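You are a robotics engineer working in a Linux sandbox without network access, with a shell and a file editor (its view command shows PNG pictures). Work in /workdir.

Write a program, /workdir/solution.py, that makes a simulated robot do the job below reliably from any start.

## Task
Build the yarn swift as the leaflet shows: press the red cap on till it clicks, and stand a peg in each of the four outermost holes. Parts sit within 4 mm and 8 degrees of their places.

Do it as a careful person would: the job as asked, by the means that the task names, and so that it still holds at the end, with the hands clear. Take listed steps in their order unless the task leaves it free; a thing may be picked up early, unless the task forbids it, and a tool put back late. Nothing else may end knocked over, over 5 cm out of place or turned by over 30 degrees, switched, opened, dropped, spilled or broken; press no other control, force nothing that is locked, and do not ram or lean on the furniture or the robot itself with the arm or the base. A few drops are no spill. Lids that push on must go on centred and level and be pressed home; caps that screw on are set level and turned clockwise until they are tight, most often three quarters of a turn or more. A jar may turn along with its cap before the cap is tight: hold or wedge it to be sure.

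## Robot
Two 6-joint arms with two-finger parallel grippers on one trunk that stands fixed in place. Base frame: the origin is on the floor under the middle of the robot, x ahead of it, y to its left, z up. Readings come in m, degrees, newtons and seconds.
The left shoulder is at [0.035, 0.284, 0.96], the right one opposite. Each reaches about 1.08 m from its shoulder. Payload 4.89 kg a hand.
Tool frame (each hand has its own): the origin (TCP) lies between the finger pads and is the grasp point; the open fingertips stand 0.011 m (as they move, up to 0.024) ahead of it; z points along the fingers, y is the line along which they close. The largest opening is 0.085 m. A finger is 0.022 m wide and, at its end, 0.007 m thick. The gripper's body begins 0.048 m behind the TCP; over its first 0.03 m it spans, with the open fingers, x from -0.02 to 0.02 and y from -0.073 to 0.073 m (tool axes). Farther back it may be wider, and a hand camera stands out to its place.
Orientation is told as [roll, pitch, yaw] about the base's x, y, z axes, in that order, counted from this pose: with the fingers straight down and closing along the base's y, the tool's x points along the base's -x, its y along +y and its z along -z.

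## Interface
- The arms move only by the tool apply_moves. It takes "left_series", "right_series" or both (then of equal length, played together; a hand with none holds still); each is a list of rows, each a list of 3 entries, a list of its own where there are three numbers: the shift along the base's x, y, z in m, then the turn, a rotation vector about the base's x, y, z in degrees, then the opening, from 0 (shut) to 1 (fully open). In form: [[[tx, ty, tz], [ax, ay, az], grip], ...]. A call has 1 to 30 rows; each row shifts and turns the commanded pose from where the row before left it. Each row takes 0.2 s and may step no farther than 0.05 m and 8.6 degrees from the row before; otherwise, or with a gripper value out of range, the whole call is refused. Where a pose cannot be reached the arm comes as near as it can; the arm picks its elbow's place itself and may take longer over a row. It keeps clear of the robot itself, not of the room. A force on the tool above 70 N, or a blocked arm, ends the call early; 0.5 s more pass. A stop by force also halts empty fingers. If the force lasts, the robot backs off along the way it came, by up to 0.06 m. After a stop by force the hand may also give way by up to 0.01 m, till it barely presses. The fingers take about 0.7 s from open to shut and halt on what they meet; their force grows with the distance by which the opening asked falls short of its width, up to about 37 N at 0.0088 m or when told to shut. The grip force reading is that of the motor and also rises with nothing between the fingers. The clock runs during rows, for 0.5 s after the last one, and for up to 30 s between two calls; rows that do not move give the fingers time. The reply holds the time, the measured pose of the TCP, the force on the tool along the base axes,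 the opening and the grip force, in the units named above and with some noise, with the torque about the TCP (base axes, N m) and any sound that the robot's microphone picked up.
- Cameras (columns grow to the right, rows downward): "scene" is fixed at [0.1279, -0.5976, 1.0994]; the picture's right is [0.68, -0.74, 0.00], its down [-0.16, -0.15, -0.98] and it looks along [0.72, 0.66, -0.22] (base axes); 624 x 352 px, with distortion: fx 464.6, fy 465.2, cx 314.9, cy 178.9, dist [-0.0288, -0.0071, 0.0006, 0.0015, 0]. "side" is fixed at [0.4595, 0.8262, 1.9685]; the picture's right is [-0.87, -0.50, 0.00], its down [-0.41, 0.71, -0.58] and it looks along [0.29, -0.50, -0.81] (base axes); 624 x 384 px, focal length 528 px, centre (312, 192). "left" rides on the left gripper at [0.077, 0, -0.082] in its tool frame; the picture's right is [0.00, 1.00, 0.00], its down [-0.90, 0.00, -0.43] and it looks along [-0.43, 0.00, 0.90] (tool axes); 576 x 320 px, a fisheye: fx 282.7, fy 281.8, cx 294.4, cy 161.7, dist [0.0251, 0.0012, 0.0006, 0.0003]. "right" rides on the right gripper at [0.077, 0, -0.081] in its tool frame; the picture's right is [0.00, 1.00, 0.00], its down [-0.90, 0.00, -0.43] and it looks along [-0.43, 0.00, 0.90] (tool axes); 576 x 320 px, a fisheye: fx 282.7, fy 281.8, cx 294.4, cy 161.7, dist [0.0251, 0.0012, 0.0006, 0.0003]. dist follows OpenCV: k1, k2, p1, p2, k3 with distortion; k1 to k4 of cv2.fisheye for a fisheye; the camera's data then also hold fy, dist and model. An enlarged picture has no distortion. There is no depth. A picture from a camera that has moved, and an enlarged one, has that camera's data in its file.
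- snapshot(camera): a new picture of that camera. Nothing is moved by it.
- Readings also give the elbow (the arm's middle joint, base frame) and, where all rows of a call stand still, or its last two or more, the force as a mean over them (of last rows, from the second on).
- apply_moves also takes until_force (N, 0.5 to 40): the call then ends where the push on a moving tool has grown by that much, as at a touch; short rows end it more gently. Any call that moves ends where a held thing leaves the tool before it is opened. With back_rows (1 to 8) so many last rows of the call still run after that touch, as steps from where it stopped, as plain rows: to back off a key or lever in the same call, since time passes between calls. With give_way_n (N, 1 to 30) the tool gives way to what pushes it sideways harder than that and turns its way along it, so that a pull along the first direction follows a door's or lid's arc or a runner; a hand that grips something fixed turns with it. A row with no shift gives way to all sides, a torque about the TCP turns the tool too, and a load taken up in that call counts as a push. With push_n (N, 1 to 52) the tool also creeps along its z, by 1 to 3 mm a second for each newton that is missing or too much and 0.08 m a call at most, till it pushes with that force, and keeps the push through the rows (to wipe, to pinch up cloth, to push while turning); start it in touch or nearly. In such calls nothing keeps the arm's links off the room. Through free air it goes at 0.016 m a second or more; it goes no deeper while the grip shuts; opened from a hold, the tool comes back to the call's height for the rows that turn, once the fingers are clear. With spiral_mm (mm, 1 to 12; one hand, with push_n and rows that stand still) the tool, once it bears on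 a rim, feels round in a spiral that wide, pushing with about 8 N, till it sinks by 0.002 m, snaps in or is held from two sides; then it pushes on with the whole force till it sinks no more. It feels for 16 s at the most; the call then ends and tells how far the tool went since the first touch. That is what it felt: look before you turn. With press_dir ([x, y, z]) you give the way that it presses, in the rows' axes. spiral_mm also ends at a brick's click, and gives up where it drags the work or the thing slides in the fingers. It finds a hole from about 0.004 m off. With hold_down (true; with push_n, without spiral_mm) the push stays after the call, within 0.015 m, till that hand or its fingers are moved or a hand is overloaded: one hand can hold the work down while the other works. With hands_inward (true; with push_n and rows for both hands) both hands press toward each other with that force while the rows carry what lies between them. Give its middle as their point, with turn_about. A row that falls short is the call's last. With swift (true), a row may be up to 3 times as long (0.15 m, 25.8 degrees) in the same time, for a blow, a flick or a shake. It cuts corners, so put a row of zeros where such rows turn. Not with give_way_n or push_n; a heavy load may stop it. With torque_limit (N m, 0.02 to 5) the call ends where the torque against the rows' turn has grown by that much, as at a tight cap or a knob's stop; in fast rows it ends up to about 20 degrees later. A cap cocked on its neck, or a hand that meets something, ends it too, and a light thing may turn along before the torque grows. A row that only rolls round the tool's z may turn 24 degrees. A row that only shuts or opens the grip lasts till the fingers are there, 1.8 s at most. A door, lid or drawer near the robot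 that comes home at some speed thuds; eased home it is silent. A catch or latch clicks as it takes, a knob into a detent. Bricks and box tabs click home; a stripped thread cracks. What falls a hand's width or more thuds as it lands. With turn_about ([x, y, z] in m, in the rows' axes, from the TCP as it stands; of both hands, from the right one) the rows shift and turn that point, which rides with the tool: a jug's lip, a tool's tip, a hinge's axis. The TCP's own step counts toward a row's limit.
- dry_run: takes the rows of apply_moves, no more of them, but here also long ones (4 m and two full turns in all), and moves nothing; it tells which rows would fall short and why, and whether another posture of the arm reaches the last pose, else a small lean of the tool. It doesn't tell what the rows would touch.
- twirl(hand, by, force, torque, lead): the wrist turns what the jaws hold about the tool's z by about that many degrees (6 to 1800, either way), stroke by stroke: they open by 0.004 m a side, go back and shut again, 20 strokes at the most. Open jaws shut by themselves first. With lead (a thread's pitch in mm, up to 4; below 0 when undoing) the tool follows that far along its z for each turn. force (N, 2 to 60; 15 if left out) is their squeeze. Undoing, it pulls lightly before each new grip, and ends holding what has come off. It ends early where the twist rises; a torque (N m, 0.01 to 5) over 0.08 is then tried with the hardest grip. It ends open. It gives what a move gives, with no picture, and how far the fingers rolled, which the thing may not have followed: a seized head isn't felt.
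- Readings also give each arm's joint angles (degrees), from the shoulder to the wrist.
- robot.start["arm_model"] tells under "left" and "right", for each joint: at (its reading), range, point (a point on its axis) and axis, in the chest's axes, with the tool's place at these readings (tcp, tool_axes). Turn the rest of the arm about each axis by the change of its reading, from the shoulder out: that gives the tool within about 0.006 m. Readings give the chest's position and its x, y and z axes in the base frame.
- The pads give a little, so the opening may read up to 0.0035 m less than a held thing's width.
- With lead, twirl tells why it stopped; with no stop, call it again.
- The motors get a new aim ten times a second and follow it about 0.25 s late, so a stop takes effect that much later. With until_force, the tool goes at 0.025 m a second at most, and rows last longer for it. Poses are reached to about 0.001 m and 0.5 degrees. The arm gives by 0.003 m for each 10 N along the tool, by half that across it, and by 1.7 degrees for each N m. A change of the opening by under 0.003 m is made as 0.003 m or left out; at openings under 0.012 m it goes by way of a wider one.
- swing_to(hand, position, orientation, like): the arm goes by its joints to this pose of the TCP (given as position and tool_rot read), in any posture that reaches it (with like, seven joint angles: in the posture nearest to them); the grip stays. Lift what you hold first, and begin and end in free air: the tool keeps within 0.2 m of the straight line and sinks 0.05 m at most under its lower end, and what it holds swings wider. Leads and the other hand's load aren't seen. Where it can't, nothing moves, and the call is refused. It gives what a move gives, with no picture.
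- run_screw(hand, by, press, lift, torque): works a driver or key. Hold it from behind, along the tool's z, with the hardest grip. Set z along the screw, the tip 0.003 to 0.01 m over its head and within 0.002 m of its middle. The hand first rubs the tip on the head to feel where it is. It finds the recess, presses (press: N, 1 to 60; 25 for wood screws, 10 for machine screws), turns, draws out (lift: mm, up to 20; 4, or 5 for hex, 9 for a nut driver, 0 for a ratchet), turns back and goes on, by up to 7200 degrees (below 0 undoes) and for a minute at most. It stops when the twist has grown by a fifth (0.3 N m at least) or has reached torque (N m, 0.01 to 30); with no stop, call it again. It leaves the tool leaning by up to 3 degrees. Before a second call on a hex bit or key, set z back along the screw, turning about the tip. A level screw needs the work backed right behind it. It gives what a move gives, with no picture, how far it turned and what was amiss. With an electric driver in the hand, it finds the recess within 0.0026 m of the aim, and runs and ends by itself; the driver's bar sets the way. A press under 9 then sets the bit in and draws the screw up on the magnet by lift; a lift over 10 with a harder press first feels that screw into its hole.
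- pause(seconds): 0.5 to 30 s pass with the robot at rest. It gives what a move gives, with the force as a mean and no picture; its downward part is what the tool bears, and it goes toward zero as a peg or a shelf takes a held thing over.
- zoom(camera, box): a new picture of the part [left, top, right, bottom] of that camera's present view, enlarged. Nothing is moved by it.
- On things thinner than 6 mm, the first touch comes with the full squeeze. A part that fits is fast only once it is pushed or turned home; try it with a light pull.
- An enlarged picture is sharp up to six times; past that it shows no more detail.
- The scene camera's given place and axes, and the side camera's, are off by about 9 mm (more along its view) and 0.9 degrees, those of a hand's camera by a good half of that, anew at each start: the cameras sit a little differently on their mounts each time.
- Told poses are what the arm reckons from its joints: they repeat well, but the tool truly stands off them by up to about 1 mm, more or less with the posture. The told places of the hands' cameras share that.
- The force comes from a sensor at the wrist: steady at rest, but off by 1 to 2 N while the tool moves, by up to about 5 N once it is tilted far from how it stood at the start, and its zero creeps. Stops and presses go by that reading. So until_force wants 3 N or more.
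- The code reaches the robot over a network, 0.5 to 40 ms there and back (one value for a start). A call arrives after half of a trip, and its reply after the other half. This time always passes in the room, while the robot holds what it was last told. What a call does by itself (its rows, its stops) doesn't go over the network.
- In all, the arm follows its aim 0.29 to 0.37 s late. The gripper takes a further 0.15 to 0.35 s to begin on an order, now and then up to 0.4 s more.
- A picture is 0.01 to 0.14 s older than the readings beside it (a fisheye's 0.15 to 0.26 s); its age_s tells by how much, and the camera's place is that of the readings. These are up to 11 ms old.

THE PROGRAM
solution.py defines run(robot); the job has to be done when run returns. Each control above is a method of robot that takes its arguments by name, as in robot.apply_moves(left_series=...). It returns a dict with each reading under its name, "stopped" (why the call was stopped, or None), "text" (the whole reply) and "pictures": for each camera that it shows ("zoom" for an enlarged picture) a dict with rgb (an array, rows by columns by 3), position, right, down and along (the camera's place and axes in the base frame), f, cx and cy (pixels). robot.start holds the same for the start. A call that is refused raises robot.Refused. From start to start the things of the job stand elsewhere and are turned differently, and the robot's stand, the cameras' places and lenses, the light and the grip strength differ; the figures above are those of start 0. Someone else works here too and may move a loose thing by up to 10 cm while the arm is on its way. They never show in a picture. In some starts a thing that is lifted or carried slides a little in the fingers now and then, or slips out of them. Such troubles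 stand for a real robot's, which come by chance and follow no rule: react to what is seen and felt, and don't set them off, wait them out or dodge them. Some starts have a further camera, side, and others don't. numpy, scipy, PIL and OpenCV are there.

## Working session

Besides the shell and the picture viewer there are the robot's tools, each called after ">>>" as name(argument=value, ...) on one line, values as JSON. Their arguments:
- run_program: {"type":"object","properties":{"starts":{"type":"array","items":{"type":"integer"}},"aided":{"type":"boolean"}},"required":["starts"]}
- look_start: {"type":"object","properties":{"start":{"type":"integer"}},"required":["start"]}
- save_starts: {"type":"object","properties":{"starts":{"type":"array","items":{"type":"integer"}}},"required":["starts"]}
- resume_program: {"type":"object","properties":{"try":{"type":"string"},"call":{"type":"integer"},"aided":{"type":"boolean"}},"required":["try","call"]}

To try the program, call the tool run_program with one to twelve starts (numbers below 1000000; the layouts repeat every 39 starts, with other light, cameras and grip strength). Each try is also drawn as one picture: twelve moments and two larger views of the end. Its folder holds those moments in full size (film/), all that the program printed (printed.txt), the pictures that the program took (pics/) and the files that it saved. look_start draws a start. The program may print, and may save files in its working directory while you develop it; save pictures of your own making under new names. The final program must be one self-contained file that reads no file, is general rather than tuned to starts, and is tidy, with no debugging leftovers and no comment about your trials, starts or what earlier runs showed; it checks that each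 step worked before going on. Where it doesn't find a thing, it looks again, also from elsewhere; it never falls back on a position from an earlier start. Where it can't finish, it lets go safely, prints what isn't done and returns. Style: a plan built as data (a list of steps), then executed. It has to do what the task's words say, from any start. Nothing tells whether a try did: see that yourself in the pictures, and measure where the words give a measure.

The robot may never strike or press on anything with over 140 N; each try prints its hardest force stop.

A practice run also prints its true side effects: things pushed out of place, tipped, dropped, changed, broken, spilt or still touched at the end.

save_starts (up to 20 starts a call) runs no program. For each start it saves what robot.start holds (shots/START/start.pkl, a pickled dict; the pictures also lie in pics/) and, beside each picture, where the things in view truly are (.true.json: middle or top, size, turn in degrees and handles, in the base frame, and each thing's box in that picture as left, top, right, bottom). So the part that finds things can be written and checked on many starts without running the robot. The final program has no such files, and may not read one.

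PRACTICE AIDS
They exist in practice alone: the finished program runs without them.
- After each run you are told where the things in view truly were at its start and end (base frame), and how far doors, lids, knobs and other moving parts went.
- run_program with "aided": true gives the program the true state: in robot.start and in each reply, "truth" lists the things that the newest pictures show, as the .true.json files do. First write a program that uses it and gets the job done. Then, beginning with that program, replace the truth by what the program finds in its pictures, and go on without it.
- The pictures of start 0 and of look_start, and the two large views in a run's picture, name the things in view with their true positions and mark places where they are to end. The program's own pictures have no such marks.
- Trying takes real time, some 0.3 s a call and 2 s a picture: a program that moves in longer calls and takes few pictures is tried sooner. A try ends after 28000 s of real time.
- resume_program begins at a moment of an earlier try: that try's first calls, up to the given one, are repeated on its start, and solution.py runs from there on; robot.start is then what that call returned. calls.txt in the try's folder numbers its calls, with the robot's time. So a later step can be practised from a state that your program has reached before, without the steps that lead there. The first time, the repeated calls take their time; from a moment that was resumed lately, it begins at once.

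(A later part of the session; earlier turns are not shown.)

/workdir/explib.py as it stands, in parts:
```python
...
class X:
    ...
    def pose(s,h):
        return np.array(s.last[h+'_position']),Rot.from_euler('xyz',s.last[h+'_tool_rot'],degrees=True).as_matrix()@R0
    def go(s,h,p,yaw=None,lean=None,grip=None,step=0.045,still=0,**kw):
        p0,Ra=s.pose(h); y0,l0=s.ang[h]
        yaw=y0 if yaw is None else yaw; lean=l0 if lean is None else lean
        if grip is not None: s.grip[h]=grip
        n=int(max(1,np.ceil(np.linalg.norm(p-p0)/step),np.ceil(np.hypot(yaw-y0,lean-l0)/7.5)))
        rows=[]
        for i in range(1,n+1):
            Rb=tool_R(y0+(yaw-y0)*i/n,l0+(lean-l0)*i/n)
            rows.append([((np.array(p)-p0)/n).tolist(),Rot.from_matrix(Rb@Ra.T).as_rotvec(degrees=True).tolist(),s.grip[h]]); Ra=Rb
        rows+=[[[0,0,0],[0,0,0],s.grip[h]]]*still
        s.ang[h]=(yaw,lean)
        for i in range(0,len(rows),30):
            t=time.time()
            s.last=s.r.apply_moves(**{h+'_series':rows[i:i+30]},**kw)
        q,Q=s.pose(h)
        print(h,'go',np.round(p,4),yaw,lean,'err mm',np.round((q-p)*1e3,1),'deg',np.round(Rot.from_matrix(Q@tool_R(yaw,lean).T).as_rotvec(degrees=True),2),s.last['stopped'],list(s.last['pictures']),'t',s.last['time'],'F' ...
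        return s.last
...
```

View /workdir/tmp/b.png

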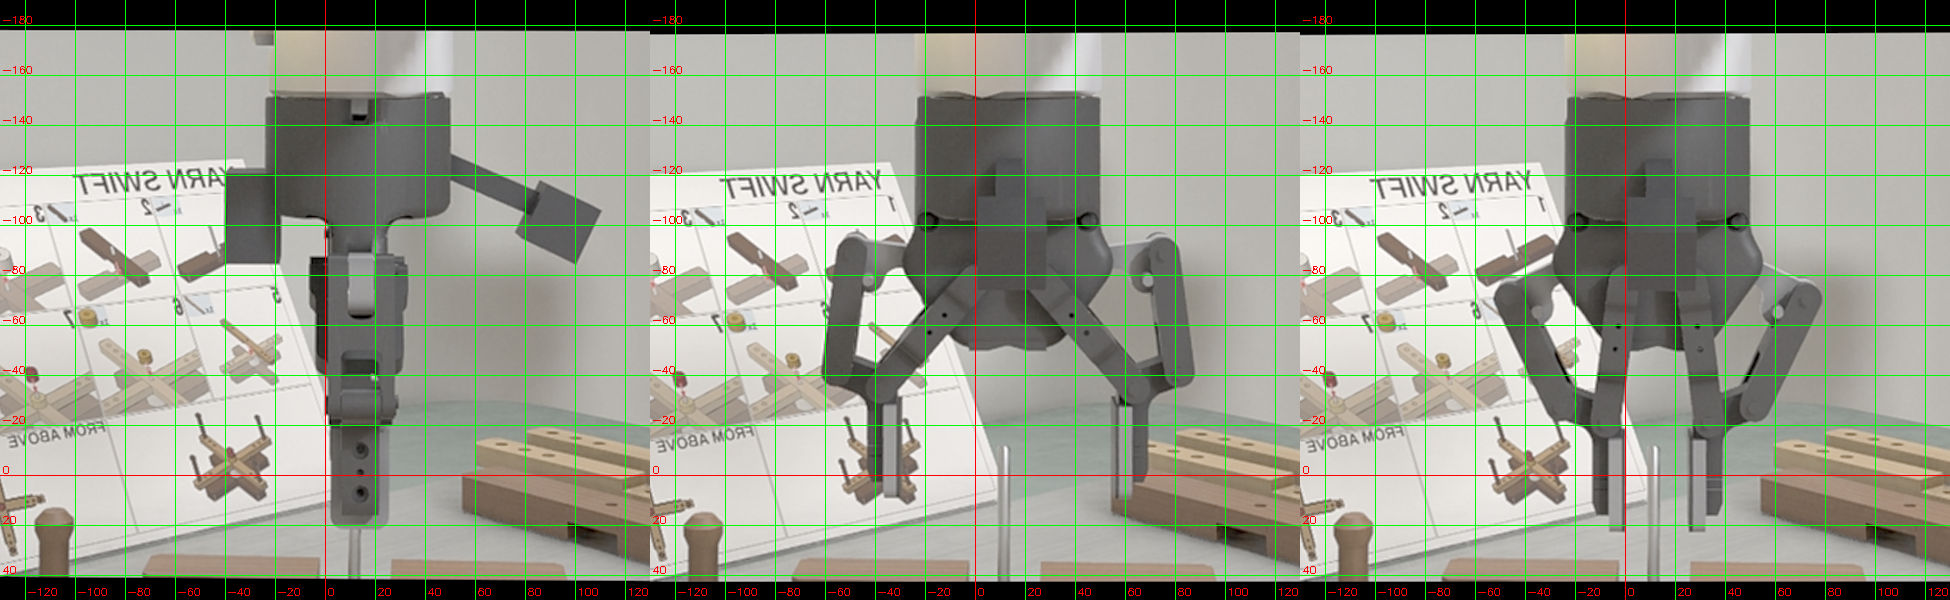

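View /workdir/tmp/a.png

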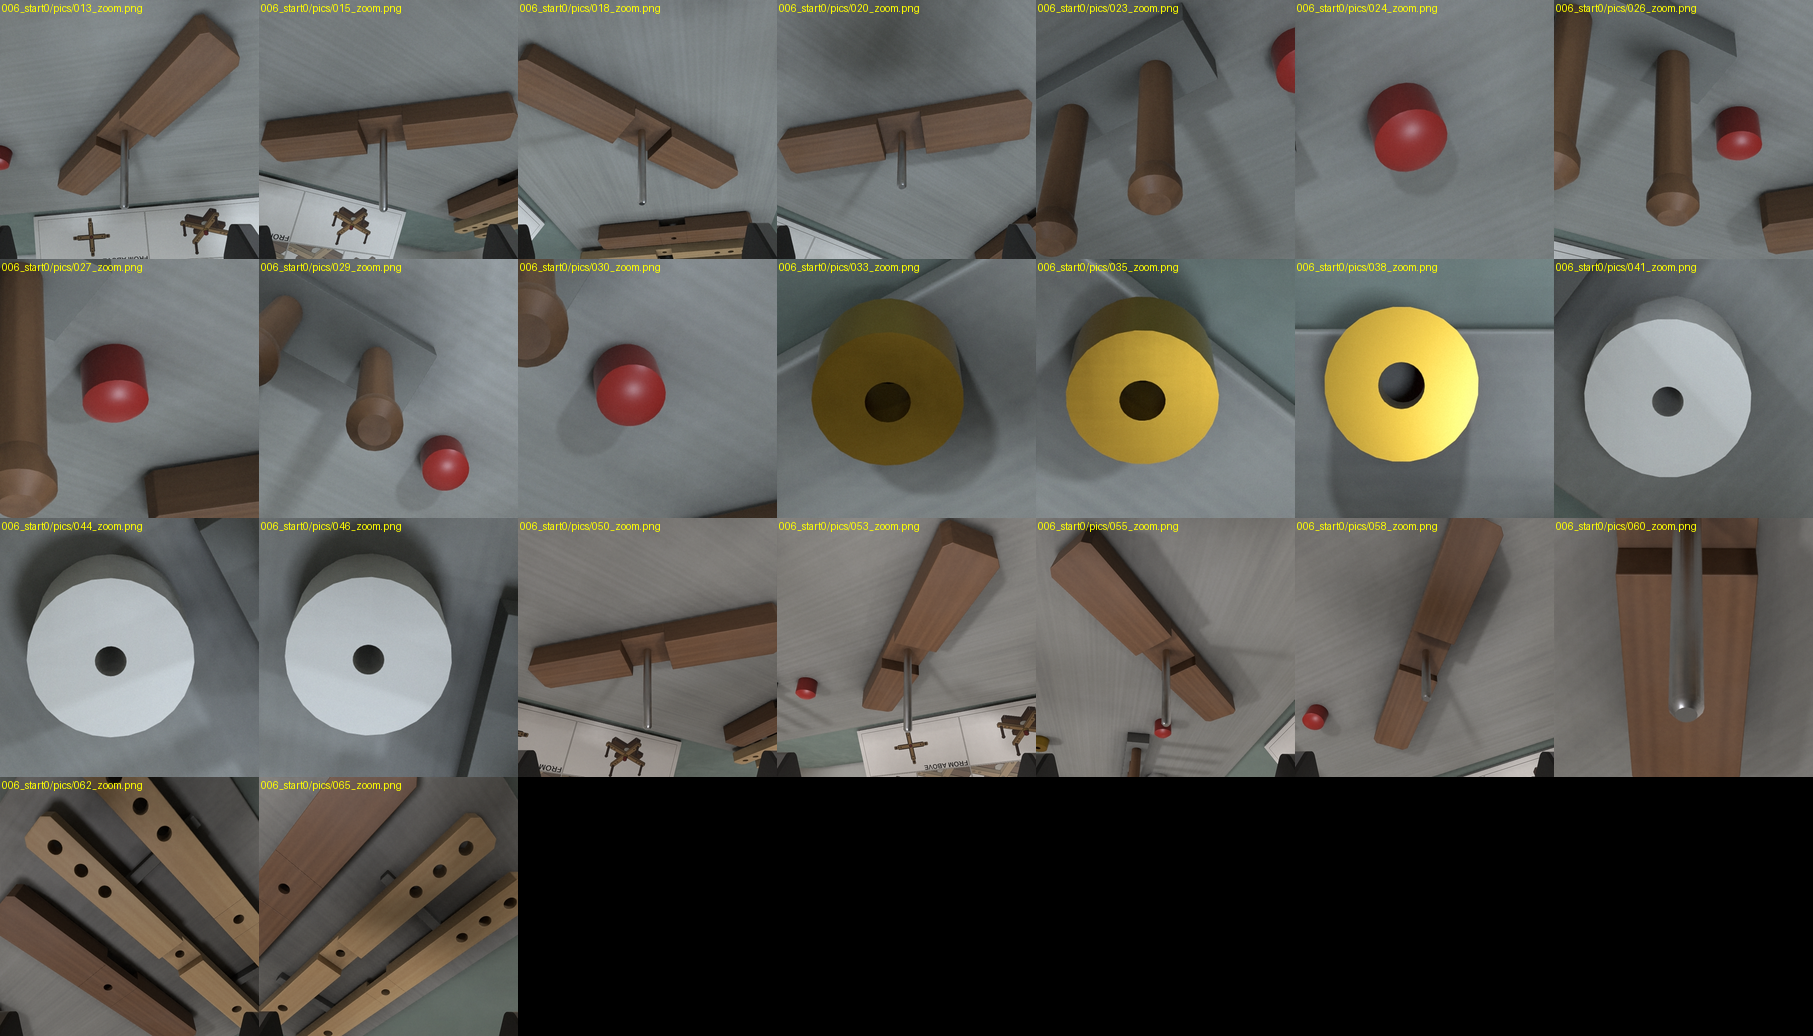

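```bash
mkdir -p /workdir/src; cd /workdir; cat > src/a_geometry.py <<'E'
"""Builds the yarn swift: stacks the parts on the spindle, clicks the cap on, stands the pegs.

Every part is found by its colour, measured by fitting its edges in enlarged hand-camera
pictures, measured again in the fingers, and checked once it is in its place.
Lengths are in metres, angles in degrees, poses are 4 x 4 matrices in the base frame.
"""
from dataclasses import dataclass, field

import cv2
import numpy as np
from scipy import ndimage
from scipy.spatial.transform import Rotation

MM = 0.001
UP = np.array([0.0, 0.0, 1.0])
FINGERS_DOWN = np.diag([-1.0, 1.0, -1.0])


# ---------------------------------------------------------------- poses

def pose(position=(0, 0, 0), axes=np.eye(3)):
    result = np.eye(4)
    result[:3, :3], result[:3, 3] = axes, position
    return result


def turn(vector):
    return Rotation.from_rotvec(vector, degrees=True).as_matrix()


def turn_between(start, end):
    return Rotation.from_matrix(end[:3, :3] @ start[:3, :3].T).as_rotvec(degrees=True)


def inverse(frame):
    return pose(-frame[:3, :3].T @ frame[:3, 3], frame[:3, :3].T)


def carry(frame, points):
    return np.asarray(points) @ frame[:3, :3].T + frame[:3, 3]


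def shifted(frame, shift):
    return pose(frame[:3, 3] + shift, frame[:3, :3])


def nudged(frame, change, axes=np.eye(3)):
    """The frame shifted (mm) and turned about its origin (degrees) along the given axes."""
    return pose(frame[:3, 3] + axes @ change[:3] * MM, turn(axes @ change[3:]) @ frame[:3, :3])


def level(position, yaw=0.0):
    return pose(position, turn(UP * yaw))


def tool_axes(yaw, lean):
    """Fingers leaning towards the yaw; a positive lean lowers the hand camera."""
    return turn(UP * yaw) @ turn([0, -lean, 0]) @ FINGERS_DOWN


def unit(vectors):
    vectors = np.asarray(vectors, float)
    return vectors / np.maximum(np.linalg.norm(vectors, axis=-1, keepdims=True), 1e-12)


def heading(vector):
    return np.degrees(np.arctan2(vector[1], vector[0]))


def tilt(frame):
    return np.degrees(np.arccos(np.clip(frame[2, 2], -1, 1)))


def wrapped(angle, period=360.0):
    return (angle + period / 2) % period - period / 2


def apart(first, second):
    return np.linalg.norm(first[:3, 3] - second[:3, 3])


def line(start, end, spacing):
    """Evenly spread points between two points, the ends left out."""
    start, end = np.asarray(start, float), np.asarray(end, float)
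    count = max(1, int(np.linalg.norm(end - start) / spacing))
    return start + ((np.arange(count) + 0.5) / count)[:, None] * (end - start)


# ---------------------------------------------------------------- shapes

def edge_rows(points, tangents, first, second):
    """Edge samples: point, tangent and the normals of the two faces that meet there."""
    return np.stack(np.broadcast_arrays(points, unit(tangents), unit(first), unit(second)), 1)


def spokes(count):
    angles = np.arange(count) * 2 * np.pi / count
    return np.stack([np.cos(angles), np.sin(angles), np.zeros(count)], 1)


def hole_rim(centre, radius, normal):
    out = spokes(28)
    return edge_rows(centre + radius * out, np.cross(UP, out), normal, normal)


def prism_edges(corners, bottom, top, spacing):
    corners = np.array([[x, y, 0.0] for x, y in corners])
    sides = np.roll(corners, -1, 0) - corners
    normals = np.cross(sides, UP)
    rows = []
    for corner, side, normal, before in zip(corners, sides, normals, np.roll(normals, 1, 0)):
        along = line(corner, corner + side, spacing)
        rows += [edge_rows(along + top * UP, side, UP, normal),
                 edge_rows(along + bottom * UP, side, -UP, normal),
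                 edge_rows(line(corner + bottom * UP, corner + top * UP, spacing), UP, before, normal)]
    return np.concatenate(rows)


def outside_distance(across, along):
    return np.hypot(np.maximum(across, 0), np.maximum(along, 0)) + np.minimum(np.maximum(across, along), 0)


class Block:
    """A plain box round its origin."""

    def __init__(self, length, width, height):
        self.length, self.width, self.height = length, width, height
        corners = np.array([(1, -1), (1, 1), (-1, 1), (-1, -1)]) * [length / 2, width / 2]
        self.edges = prism_edges(corners, -height / 2, height / 2, 8 * MM)

    def distance(self, points):
        over = np.abs(points) - np.array([self.length, self.width, self.height]) / 2
        return outside_distance(outside_distance(over[..., 0], over[..., 1]), over[..., 2])


class Round:
    """A turned part round its middle; the profile lists (radius, height) in mm from the bottom up."""

    def __init__(self, profile, bores=(0, 0)):
        profile = np.array(profile, float) * MM
        self.height = profile[-1, 1]
        self.radii, self.levels = profile[:, 0], profile[:, 1] - self.height / 2
        self.length = self.width = 2 * self.radii.max()
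        out = spokes(60)
        round_about = np.cross(UP, out)
        steps = np.diff(profile, axis=0)
        normals = [-UP] + [rise * out - flare * UP for flare, rise in steps] + [UP]
        rings = [radius * out + height * UP for radius, height in zip(self.radii, self.levels)]
        rows = []
        for index, ring in enumerate(rings):
            below, above = unit(normals[index]), unit(normals[index + 1])
            if np.sum(np.cross(above, below) * round_about) > 0:
                rows.append(edge_rows(ring, round_about, below, above))
        ahead, behind = turn(UP * 3), turn(UP * -3)
        for low, high, normal, step in zip(rings, rings[1:], normals[1:], steps):
            if step[1] > MM:
                for share in line([0], [1], 1.5 * MM / np.hypot(*step)):
                    rows.append(edge_rows(low + share * (high - low), high - low, normal @ ahead, normal @ behind))
        for bore, side in zip(bores, (-1, 1)):
            if bore:
                rows.append(hole_rim(side * UP * self.height / 2, bore * MM / 2, side * UP))
        self.edges = np.concatenate(rows)

    def distance(self, points):
        radius = np.interp(points[..., 2], self.levels, self.radii)
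        return outside_distance(np.hypot(points[..., 0], points[..., 1]) - radius,
                                np.abs(points[..., 2]) - self.height / 2)


class Bar:
    """A bar along x with cut corners and a half-lap notch on its top (side 1) or bottom (side -1)."""

    def __init__(self, size, corner, notch, side, holes=(), bore=0, spindle=None):
        self.length, self.width, self.height = np.array(size) * MM
        self.corner, self.notch, self.side, self.spindle = corner * MM, notch * MM, side, spindle
        x, y, z, n, c = self.length / 2, self.width / 2, self.height / 2, self.notch / 2, self.corner
        end = np.array([(n, -y), (x - c, -y), (x, c - y), (x, y - c), (x - c, y), (n, y)])
        middle = [(n, -y), (n, y), (-n, y), (-n, -y)]
        rows = np.concatenate([prism_edges(end, -z, z, 2.5 * MM), prism_edges(-end, -z, z, 2.5 * MM),
                               prism_edges(middle, *sorted((0, -side * z)), 2.5 * MM)])
        probe = 0.3 * MM * (rows[:, 2] - rows[:, 3])
        rows = [rows[(self.wood(rows[:, 0] + probe) > 0) & (self.wood(rows[:, 0] - probe) > 0)]]
        for face in (UP, -UP):
            for offset, diameter in holes:
                rows += [hole_rim(face * z + [way * offset * MM, 0, 0], diameter * MM / 2, face) for way in (1, -1)]
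            if bore:
                rows.append(hole_rim(face * z * (face[2] != side), bore * MM / 2, face))
        if spindle:
            rows.append(spindle.edges + np.array([UP * spindle.height / 2, 0 * UP, 0 * UP, 0 * UP]))
        self.edges = np.concatenate(rows)

    def wood(self, points):
        x, y = np.abs(points[..., 0]) - self.length / 2, np.abs(points[..., 1]) - self.width / 2
        plan = np.maximum(outside_distance(x, y), (x + y + self.corner) / np.sqrt(2))
        notch = np.maximum(np.abs(points[..., 0]) - self.notch / 2, -self.side * points[..., 2])
        return np.maximum(outside_distance(plan, np.abs(points[..., 2]) - self.height / 2), -notch)

    def distance(self, points):
        if not self.spindle:
            return self.wood(points)
        return np.minimum(self.wood(points), self.spindle.distance(points - UP * self.spindle.height / 2))


@dataclass(eq=False)
class Thing:
    name: str
    shape: object
    colour: str = ""
    pose: np.ndarray = None
    placed: bool = False

    def distance(self, points):
        return self.shape.distance(carry(inverse(self.pose), points))

    def outline(self):
        return carry(self.pose, self.shape.edges[:, 0])


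def fingertip_reach(width):
    """How far the fingertips stand ahead of the TCP at this opening."""
    return np.sqrt(0.0571 ** 2 - (width / 2 - 0.0049) ** 2) - 0.0320


def gripper_balls(width):
    """The gripper as rows of (x, y, z, radius) in its tool frame."""
    gap, tip = width / 2 / MM, fingertip_reach(width) / MM
    finger = [(x, gap + 3.5, tip - z, 3.5) for x in (-7.5, -2.5, 2.5, 7.5) for z in np.arange(3.5, 35, 6)]
    finger += [(x, gap + y, tip, 0) for x in (-11, 11) for y in (0, 7)]
    finger += [(x, gap + 9, tip - z, 4.5) for x in (-5, 5) for z in (10, 18, 26, 34)]
    finger += [(x, y, z, 7.5) for x in (-6, 6)
               for y, z in np.linspace((gap + 22, tip - 48), (56.5 + gap / 8, -62 - gap * 0.58), 6)]
    finger += [(x, y, z, 6) for x in (-13, 0, 13) for y, z in np.linspace((gap + 7, tip - 42), (13, -77), 6)]
    finger += [(0, 8, -59, 11), (0, 16, -72, 16), (0, 25, -85, 18)]
    balls = finger + [(x, -y, z, r) for x, y, z, r in finger]
    balls += [(x, y, -108, 8) for x, y, _ in 30 * spokes(14)]
    balls += [(0, 0, z, 42) for z in (-142, -175, -208, -242)]
    balls += [(80, 0, -99, 21), (55, 0, -113, 9), (-42, 0, -95, 19), (-42, 0, -110, 19)]
    return np.array(balls) * MM
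E
cat > src/b_vision.py <<'E'


# ---------------------------------------------------------------- pictures and edge fitting

def sample(image, pixels):
    """Bilinear samples of an image at pixels of shape (rows, columns, 2)."""
    pixels = pixels.astype(np.float32)
    return cv2.remap(image, pixels[..., 0], pixels[..., 1], cv2.INTER_LINEAR)


def told_frame(picture):
    axes = np.stack([picture["right"], picture["down"], picture["along"]], 1)
    return pose(picture["position"], Rotation.from_matrix(axes).as_matrix())


def to_pixels(lens, points):
    """Pixels of points that are given in the camera's axes."""
    x, y, z = np.moveaxis(points, -1, 0)
    if lens.get("model") == "fisheye":
        radius = np.maximum(np.hypot(x, y), 1e-9)
        angle = np.arctan2(radius, z)
        scale = angle * np.polyval([*lens["dist"][::-1], 1], np.minimum(angle, 1.6) ** 2) / radius
    else:
        scale = 1 / np.maximum(z, 1e-3)
    return np.stack([lens["f"] * x * scale + lens["cx"] + PIXEL_ORIGIN,
                     lens.get("fy", lens["f"]) * y * scale + lens["cy"] + PIXEL_ORIGIN], -1)


PIXEL_ORIGIN = -0.5


class View:
    """One picture of a hand camera; `mount` is where that camera truly sits against its told place."""

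    def __init__(self, picture, mount, tool, width):
        self.lens, self.mount, self.tool = picture, mount, tool
        self.told = told_frame(picture)
        self.rgb = cv2.GaussianBlur(picture["rgb"].astype(np.float32), (0, 0), 1.0)
        self.slopes = [cv2.Sobel(self.rgb, -1, *order, scale=1 / 8) for order in ((1, 0), (0, 1))]
        self.steepness = np.sqrt(sum((slope ** 2).sum(2) for slope in self.slopes))
        self.faint = max(1.0, 2.5 * np.median(self.steepness))
        balls = gripper_balls(width)
        balls = balls[balls[:, 2] > -0.08]
        self.fingers, self.finger_radii = carry(tool, balls[:, :3]), balls[:, 3] + 2 * MM

    @property
    def frame(self):
        return self.told @ self.mount

    @property
    def eye(self):
        return self.frame[:3, 3]

    def pixels(self, points):
        return to_pixels(self.lens, carry(inverse(self.frame), points))

    def pixels_per_mm(self, point):
        return self.lens["f"] * MM / np.linalg.norm(point - self.eye)

    def frames(self, pixels, margin=3):
        return np.all((pixels > margin) & (pixels < np.array(self.rgb.shape[1::-1]) - 1 - margin), -1)

    def shows(self, points, things):
        """Which points are in the picture and hidden neither by the fingers nor by the things."""
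        ranges = np.linalg.norm(points - self.eye, axis=1)
        rays = (points - self.eye) / ranges[:, None]
        fingers = self.fingers - self.eye
        along = rays @ fingers.T
        grazed = (fingers ** 2).sum(1) - along ** 2 < self.finger_radii ** 2
        shown = self.frames(self.pixels(points)) & ~np.any(grazed & (along < ranges[:, None] + 2 * MM), 1)
        steps = np.r_[1, 2, 3.5, np.arange(5, 130, 3.0)] * MM
        path = points[shown, None] - steps[:, None] * rays[shown, None]
        clear = np.ones(len(path), bool)
        for thing in things:
            clear &= thing.distance(path).min(1, initial=1) > -0.3 * MM
        shown[shown] = clear
        return shown

    def edges(self, thing, others):
        """The thing's edge samples that this view should show, and which of them stand out by their nature."""
        rows = thing.shape.edges
        sight = carry(inverse(thing.pose), self.eye) - rows[:, 0]
        first, second = (np.sum(rows[:, column] * unit(sight), 1) for column in (2, 3))
        fold = np.sum(rows[:, 2] * rows[:, 3], 1)
        outline = (first * second < 0) | ((fold > 0.9999) & (first > 0.15))
        wanted = outline | ((fold < 0.8) & (first > 0) & (second > 0))
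        wanted[wanted] = self.shows(carry(thing.pose, rows[wanted, 0]), [thing, *others])
        return rows[wanted], outline[wanted]

    def trace(self, frame, rows):
        """Pixels of edge samples and the edges' normals there."""
        pixels = self.pixels(carry(frame, rows[:, 0]))
        along = unit(self.pixels(carry(frame, rows[:, 0] + 0.1 * MM * rows[:, 1])) - pixels)
        return pixels, along[:, ::-1] * [1, -1]

    def nearest_edges(self, pixels, normals, reach):
        """For each sample the offset to the likeliest edge along its normal, and how clear that edge is."""
        offsets = np.arange(-reach - 1, reach + 1.1, 0.5)
        probes = pixels[:, None] + offsets[:, None] * normals[:, None]
        across, down = (sample(slope, probes) for slope in self.slopes)
        nx, ny = normals[:, None, :1], normals[:, None, 1:]
        rise = np.linalg.norm(across * nx + down * ny, axis=2)
        skew = np.linalg.norm(across * ny - down * nx, axis=2)
        left, middle, right = rise[:, :-4], rise[:, 2:-2], rise[:, 4:]
        peak = (middle >= rise[:, 1:-3]) & (middle > rise[:, 3:-1]) & (middle > self.faint)
        peak &= middle > 1.5 * skew[:, 2:-2]
        clarity = peak * middle / (middle + 2 * self.faint)
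        best = np.argmax(clarity * np.exp(-(offsets[2:-2] / reach) ** 2), 1)
        left, middle, right, clarity = (a[np.arange(len(best)), best] for a in (left, middle, right, clarity))
        fraction = np.clip((right - left) / np.maximum(2 * (2 * middle - left - right), 1e-6), -0.5, 0.5)
        return offsets[2:-2][best] + fraction, clarity

    def edge_directions(self, blur):
        """A blurred map of the doubled angle of the picture's edges."""
        across, down = self.slopes
        doubled = np.dstack([(across ** 2 - down ** 2).sum(2), 2 * (across * down).sum(2)])
        return cv2.GaussianBlur(doubled / (self.steepness ** 2 + (2 * self.faint) ** 2)[..., None], (0, 0), blur)


@dataclass
class Fit:
    pose: np.ndarray
    support: float
    matches: list = field(default_factory=list)


def sweep(views, thing, others, spread, axes, rng):
    """The pose within the spread whose edges lie best on the pictures' edges, by a narrowing random search."""
    traced = []
    for view in views:
        rows, outline = view.edges(thing, others)
        keep = rng.permutation(len(rows))[:160]
        if len(keep):
            nx, ny = view.trace(thing.pose, rows[keep])[1].T
            doubled = np.stack([nx * nx - ny * ny, 2 * nx * ny], 1) * (0.5 + 0.5 * outline[keep, None])
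            traced.append((view, rows[keep, 0] @ thing.pose[:3, :3].T, doubled))
    if not traced:
        return thing.pose
    changes = rng.normal(size=(1500, 6)) * spread
    changes[0] = 0
    for share in (0.3, 0.18, 0.1, 0.05):
        turns = Rotation.from_rotvec(changes[:, 3:] @ axes.T, degrees=True).as_matrix()
        origins = thing.pose[:3, 3] + changes[:, :3] @ axes.T * MM
        scores = 0
        for view, points, doubled in traced:
            blur = np.clip(share * spread[:3].max() * view.pixels_per_mm(thing.pose[:3, 3]) * 0.6, 1.5, 12)
            pixels = view.pixels(points @ turns.transpose(0, 2, 1) + origins[:, None])
            scores = scores + np.sum(sample(view.edge_directions(blur), pixels) * doubled, (1, 2))
        best = changes[np.argsort(-scores)[:30]]
        changes = np.r_[best, best[rng.integers(30, size=700)] + rng.normal(size=(700, 6)) * spread * share]
    return nudged(thing.pose, best[0], axes)


def match_edges(views, thing, others, reach):
    """Pairs the thing's edge samples with picture edges within reach (mm); also the share that lies on one."""
    matches, found, expected = [], 0.0, 0.0
    for view in views:
        rows, outline = view.edges(thing, others)
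        if len(rows):
            pixels, normals = view.trace(thing.pose, rows)
            scale = view.pixels_per_mm(thing.pose[:3, 3])
            offsets, clarity = view.nearest_edges(pixels, normals, max(2, round(reach * scale)))
            on_edge = (clarity > 0) & (np.abs(offsets) < 0.8 + 0.15 * scale)
            found += np.sum(on_edge * (0.3 + 0.7 * outline))
            expected += np.sum(0.3 + 0.7 * outline)
            matches.append((view, rows[:, 0], pixels + offsets[:, None] * normals, normals, clarity))
    return matches, found / max(expected, 40)


def misfit(matches, frame):
    return np.concatenate([np.sum((view.pixels(carry(frame, points)) - pixels) * normals, 1)
                           for view, points, pixels, normals, _ in matches])


def settle(errors_of, matches, start, spread, slack):
    """Robust least squares for a change that is expected within the spread; slack is in pixels."""
    change = np.array(start, float)
    clarity = np.concatenate([match[4] for match in matches])
    for _ in range(4):
        errors = errors_of(change)
        slopes = np.stack([(errors_of(change + 0.01 * step) - errors) / 0.01 for step in np.eye(len(change))], 1)
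        weights = clarity / (1 + (errors / slack) ** 2) ** 2 / slack ** 2 * min(1, 60 * len(matches) / len(errors))
        change -= np.linalg.solve(slopes.T @ (slopes * weights[:, None]) + np.diag(spread ** -2.0),
                                  slopes.T @ (weights * errors) + change / spread ** 2)
    return change


def polish(views, thing, others, spread, axes, expected):
    """Moves the thing onto the pictures' edges, holding it to the expected pose as the spread says."""
    change = np.r_[(thing.pose[:3, 3] - expected[:3, 3]) @ axes / MM, turn_between(expected, thing.pose) @ axes]
    scale = max(view.pixels_per_mm(expected[:3, 3]) for view in views)
    for reach in (1.6, 1.0, 0.6, 0.4):
        matches, _ = match_edges(views, thing, others, reach)
        if not matches:
            return Fit(expected, 0.0)
        change = settle(lambda c: misfit(matches, nudged(expected, c, axes)), matches, change, spread,
                        max(0.8, 0.4 * reach * scale))
        thing.pose = nudged(expected, change, axes)
    matches, support = match_edges(views, thing, others, 0.4)
    return Fit(thing.pose, support, matches)


def fit(views, shape, guesses, spread, others=(), axes=np.eye(3)):
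    """The best fitting pose of a shape near any of the guesses; spread is in mm and degrees along the axes."""
    rng, spread, fits = np.random.default_rng(0), np.array(spread, float), []
    for guess in guesses:
        for start in (guess, sweep(views, Thing("", shape, pose=guess), others, spread, axes, rng)):
            fits.append(polish(views, Thing("", shape, pose=start), others, spread, axes, guess))
    return max(fits, key=lambda candidate: candidate.support)


def calibrate(views, thing, others):
    """Corrects the views' common camera mount, and the thing's pose, so that all the views agree."""
    mount, told_mount, expected = views[0].mount, views[0].mount.copy(), thing.pose
    fits = [fit([view], thing.shape, [expected], (7, 7, 5, 0.7, 0.7, 3), others) for view in views]
    good = [(view, single) for view, single in zip(views, fits) if single.support > 0.45]
    if len(good) < 3:
        return 0.0
    views = [view for view, _ in good]
    matches = [match for _, single in good for match in single.matches]

    def errors_of(change):
        mount[:] = told_mount @ nudged(np.eye(4), change[6:])
        return misfit(matches, nudged(expected, change[:6]))

    spread = np.array([20, 20, 20, 0.15, 0.15, 10, 6, 6, 6, 0.6, 0.6, 0.6])
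    change, support = np.zeros(12), 0.0
    for slack in (40, 10, 3, 1.5, 1.0):
        change = settle(errors_of, matches, change, spread, slack)
        errors_of(change)
        thing.pose = nudged(expected, change[:6])
        if slack < 5:
            matches, support = match_edges(views, thing, others, 1.0)
    return support
E
cat > dev.py <<'E'
import glob,pickle,sys,time
for f in sorted(glob.glob('/workdir/src/[a-f]_*.py')): exec(compile(open(f).read(),f,'exec'))
np.set_printoptions(precision=2,suppress=True,linewidth=170)
def draw(view,thing,others=(),img=None):
    im=view.lens['rgb'].copy() if img is None else img
    rows,out=view.edges(thing,others)
    if len(rows):
        px,n=view.trace(thing.pose,rows)
        off,cl=view.nearest_edges(px,n,3)
        for p,o,c in zip(px,off,cl):
            col=(0,255,0) if c>0 and abs(o)<0.8+0.15*view.pixels_per_mm(thing.pose[:3,3]) else (255,0,255)
            cv2.circle(im,(int(p[0]*16),int(p[1]*16)),20,col,-1,cv2.LINE_AA,4)
    return im
def sheet(ims,fn,cols=4,s=0.8):
    ims=[cv2.resize(i,None,fx=s,fy=s,interpolation=cv2.INTER_AREA) for i in ims]
    h=max(i.shape[0] for i in ims); w=max(i.shape[1] for i in ims)
    M=np.zeros((h*((len(ims)+cols-1)//cols),w*cols,3),'u1')
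    for k,i in enumerate(ims): M[k//cols*h:k//cols*h+i.shape[0],k%cols*w:k%cols*w+i.shape[1]]=i
    cv2.imwrite(fn,M[...,::-1])
def oldview(p,mounts):
    h=p['cam']; st=p['state']
    return View(p,mounts[h],pose(st[h+'_position'],Rotation.from_euler('xyz',st[h+'_tool_rot'],degrees=True).as_matrix()@FINGERS_DOWN),st[h+'_grip_width'])
def show(T): return f"{T[:3,3]*1e3} yaw {heading(T[:3,0]):.2f} tilt {tilt(T):.2f}"
E
cat > t_cal.py <<'E'
exec(open('dev.py').read())
L=pickle.load(open('runs/006_start0/log.pkl','rb'))
SP=Round([(4,0),(4,90),(2.5,92)])
FOOT=Bar((260,44,28),6,45,1,spindle=SP)
ims=[]
for PIXEL_ORIGIN in (-0.5,):
  mounts={'left':np.eye(4),'right':np.eye(4)}
  for h in ('left','right'):
    V=[oldview(p,mounts) for p in L if p['cam']==h and p['tag']=='cal']
    th=Thing('foot',FOOT,pose=level([0.885,0.095,0.763],-45))
    t=time.time(); s=calibrate(V,th,[])
    print(h,s,show(th.pose),mounts[h][:3,3]*1e3,turn_between(np.eye(4),mounts[h]),time.time()-t)
    for v in V:
        f=fit([v],FOOT,[th.pose],(3,3,3,1,1,1)); print('   ',f.support,show(f.pose),v.faint)
        ims.append(draw(v,th))
sheet(ims,'tmp/a.png',4,0.8)
pickle.dump(mounts,open('tmp/mounts0.pkl','wb'))
E
python3 t_cal.py
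```

```text
left 0.7921260635352162 [885.5   94.95 763.87] yaw -45.27 tilt 0.02 [-0.23 -1.75  9.9 ] [-0.43  0.03 -0.04] 1.2610650062561035
    0.8469597370583403 [885.54  94.84 763.83] yaw -45.39 tilt 0.15 2.4770615
    0.7437175907459115 [885.63  95.02 763.77] yaw -45.25 tilt 0.06 2.7079945
    0.8059030492572322 [885.49  95.11 763.97] yaw -45.22 tilt 0.12 2.6157997
    0.7928205128205128 [885.6   94.8  763.76] yaw -45.33 tilt 0.10 2.4914093
right 0.8283283035670114 [885.67  94.   763.81] yaw -44.79 tilt 0.09 [1.59 0.79 6.51] [-0.33  0.58  0.12] 1.2378194332122803
    0.7967862041936117 [885.45  94.01 764.33] yaw -44.77 tilt 0.19 3.1434145
    0.8370035391270153 [885.75  93.82 763.59] yaw -44.93 tilt 0.20 3.147881
    0.8839869281045751 [885.67  94.14 763.73] yaw -44.77 tilt 0.12 3.2858121
    0.7792915531335151 [885.45  93.93 763.83] yaw -44.73 tilt 0.07 3.0312471
```

View /workdir/tmp/a.png

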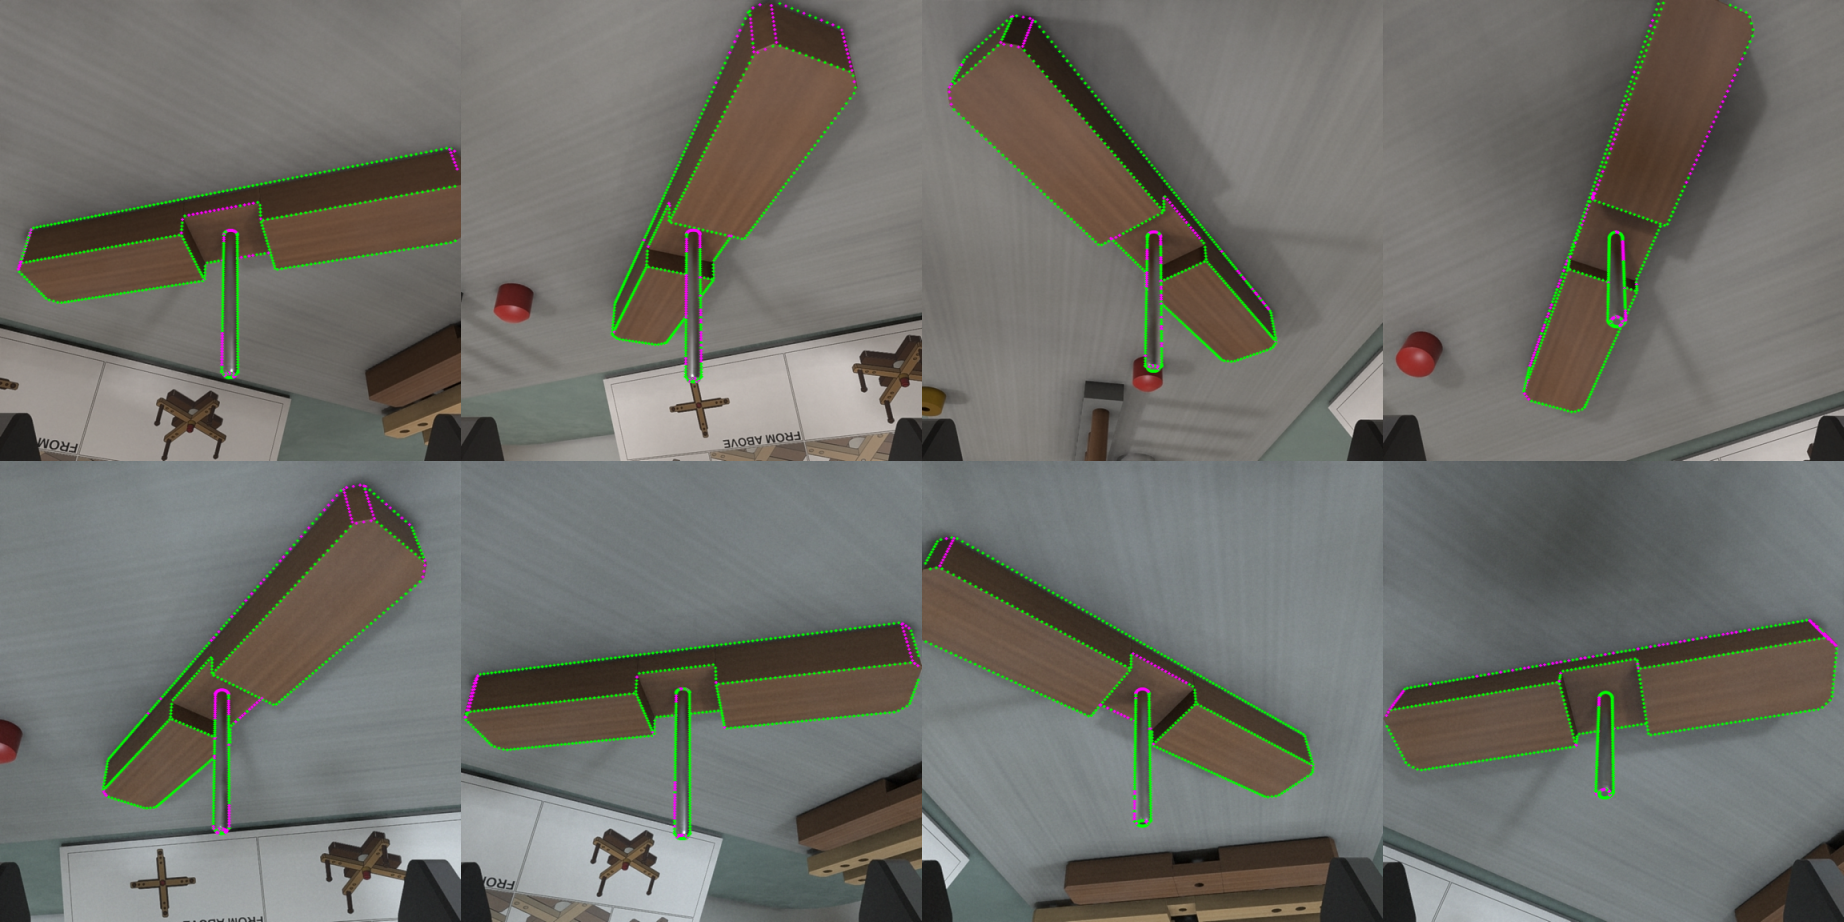

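```bash
cd /workdir; python3 - <<'E'
import re
s=open('src/a_geometry.py').read()
s=s.replace("""                rows.append(edge_rows(ring, round_about, below, above))
""","""                rows.append(edge_rows(ring, round_about, below, above)[::1 if self.radii[index] > 7 * MM else 3])
""")
open('src/a_geometry.py','w').write(s)
E
cat > t_dims.py <<'E'
exec(open('dev.py').read())
L6=pickle.load(open('runs/006_start0/log.pkl','rb'));L5=pickle.load(open('runs/005_start0/log.pkl','rb'))
mounts=pickle.load(open('tmp/mounts0.pkl','rb'))
def vs(L,*tags): return [oldview(p,mounts) for p in L if p['tag'] in tags]
ims=[]
def dims(name,build,d0,groups,spread=(3,3,3,1,1,1),others=(),free=None):
    d=np.array(d0,float); sh=build(d)
    items=[]
    for V,T in groups:
        f=fit(V,sh,[T],spread,others); print(name,'start',round(f.support,2),show(f.pose))
        for v in V: items.append([v,f.pose,f.pose])
    def cost(d):
        sh=build(d); c=0;n=0
        for v,T,_ in items:
            rows,o=v.edges(Thing('',sh,pose=T),others)
            px,nn=v.trace(T,rows); off,cl=v.nearest_edges(px,nn,5)
            c+=np.sum(cl*(np.exp(-(off/1.0)**2)+np.exp(-(off/3.0)**2))); n+=len(cl)
        return c/n
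    for it in range(4):
        sh=build(d)
        for i in items: i[1]=polish([i[0]],Thing('',sh,pose=i[1]),others,np.array([.3,.3,.3,.2,.2,.2]),np.eye(3),i[2]).pose
        for k in (free or range(len(d))):
            steps=np.linspace(-1,1,9)*(1.2,0.6,0.3,0.2)[it]
            sc=[cost(d+np.eye(len(d))[k]*s) for s in steps]
            d[k]+=steps[np.argmax(sc)]
        if it<3:
            k=0
            for V,T in groups:
                f=polish(V,Thing('',build(d),pose=items[k][2]),others,np.array(spread,float),np.eye(3),T)
                for v in V: items[k][2]=f.pose;k+=1
    print(name,d,cost(d),show(items[0][2]))
    for v,T,_ in items: ims.append(draw(v,Thing('',build(d),pose=T),others))
which=sys.argv[1]
if which=='a':
  dims('collar',lambda d:Round([(d[0],0),(d[0],d[1])],(d[2],d[2])),[15,16,9],[(vs(L6,'collar')+vs(L5,'collar'),level([0.711,-0.158,0.757]))])
  dims('hub',lambda d:Round([(d[0],0),(d[0],d[1])],(d[2],d[2])),[24,30,9],[(vs(L6,'hub'),level([0.932,-0.288,0.764]))])
  dims('cap',lambda d:Round([(d[0],0),(d[0],d[1]),(d[2],d[3])],(9,0)),[13,19,6,23],[(vs(L6,'cap')+vs(L5,'cap'),level([0.909,-0.067,0.7605]))])
  RACK=Thing('',Block(.03,.19,.018),pose=level([.875,-.205,.758]))
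  pegb=lambda d:Round([(d[7],0),(d[8],d[9]),(d[8],d[10]),(d[11],d[10]),(d[0],d[12]),(d[0],d[1]),(d[2],d[3]),(d[4],d[5])])
  dims('peg',pegb,[8,90,10.5,98,6,104,0,3.5,5,2,16,6.5,18],[(vs(L6,'peg'),level([0.875,-0.13,0.803])),(vs(L5,'peg','peghead')[:2],level([0.875,-0.13,0.803]))],others=[RACK],free=[0,1,2,3,4,11,12])
  dims('heldpeg',pegb,[8,90,10.5,98,6,104,0,3.5,5,2,16,6.5,18],[(vs(L5,'heldpeg','heldtip'),level([0.875,-0.13,0.871]))],free=[7,8,9,10,11,12],spread=(1,1,1,.5,.5,.5))
else:
  dims('foot',lambda d:Bar(d[:3],d[3],d[4],1,spindle=Round([(d[5],0),(d[5],d[6]),(d[7],d[8])])),[260,44,28,6,45,4,90,2.5,92],[([oldview(p,mounts) for p in L6 if p['tag'] in('cal','sptip') and p['cam']==h]+(vs(L5,'sptip','spfoot') if h=='left' else []),level([.885,.095,.763],-45)) for h in('left','right')])
  dims('arm',lambda d:Bar(d[:3],d[3],d[4],1,[(d[5],d[8]),(d[6],d[8]),(d[7],d[8])],d[9]),[340,30,18,5,31,105,130,155,11,9],[(vs(L6,'arm')+vs(L5,'armend','armmid'),level([.9,.413,.768]))])
  dims('cross',lambda d:Bar(d[:3],d[3],d[4],-1,[],d[5]),[260,44,28,6,45,9],[(vs(L5,'footend','footmid'),level([.875,.335,.763]))],free=[1,2,3,4,5])
sheet(ims,f'tmp/{which}.png',6,0.55)
E
(python3 t_dims.py a > tmp/a.txt 2>&1 &  python3 t_dims.py b > tmp/b.txt 2>&1; wait); cat tmp/a.txt tmp/b.txt
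```

```text
collar start 0.66 [ 711.5  -159.22  757.45] yaw -0.03 tilt 0.37
collar [15.   16.    9.07] 1.427303164302563 [ 711.5  -159.22  757.44] yaw -0.04 tilt 0.37
hub start 0.67 [ 933.31 -288.69  764.16] yaw -0.18 tilt 0.17
hub [24.   30.27  9.07] 1.5149824624441175 [ 933.31 -288.69  764.03] yaw -0.19 tilt 0.15
cap start 0.62 [909.44 -67.86 760.7 ] yaw -0.02 tilt 0.36
cap [13.  19.   3.7 23. ] 1.436266561340762 [909.44 -67.86 760.7 ] yaw -0.03 tilt 0.36
peg start 0.51 [ 875.66 -131.31  804.2 ] yaw -0.00 tilt 0.16
peg start 0.78 [ 874.17 -131.04  804.58] yaw -0.13 tilt 1.44
peg [  8.    91.58  10.5   98.     5.17 104.     0.     3.5    5.     2.    16.     6.95  18.8 ] 1.0958374667051933 [ 875.67 -131.31  804.3 ] yaw 0.08 tilt 0.20
heldpeg start 0.82 [ 875.68 -130.85  870.67] yaw 0.01 tilt 0.41
heldpeg [  8.    90.    10.5   98.     6.   104.     0.     2.     5.     3.88  16.     6.72  17.93] 1.5287325254920212 [ 875.67 -130.85  870.77] yaw 0.01 tilt 0.41
foot start 0.75 [885.06  95.22 764.02] yaw -45.35 tilt 0.13
foot start 0.86 [885.75  94.05 763.71] yaw -44.82 tilt 0.22
foot [259.8   43.92  27.7    4.95  45.15   4.    90.15   2.5   92.15] 1.1988527395367632 [885.11  95.17 764.1 ] yaw -45.34 tilt 0.12
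arm start 0.71 [905.37 412.74 769.34] yaw -0.21 tilt 0.06
arm [341.88  29.7   17.4    5.    31.2  105.   129.93 154.8   10.85   8.78] 1.2379925718230034 [905.25 412.78 769.54] yaw -0.21 tilt 0.34
cross start 0.76 [875.76 333.9  761.55] yaw 0.08 tilt 1.17
cross [260.    44.    28.     4.88  45.12   9.47] 1.4409359035488756 [875.87 334.04 761.78] yaw 0.10 tilt 1.10
```

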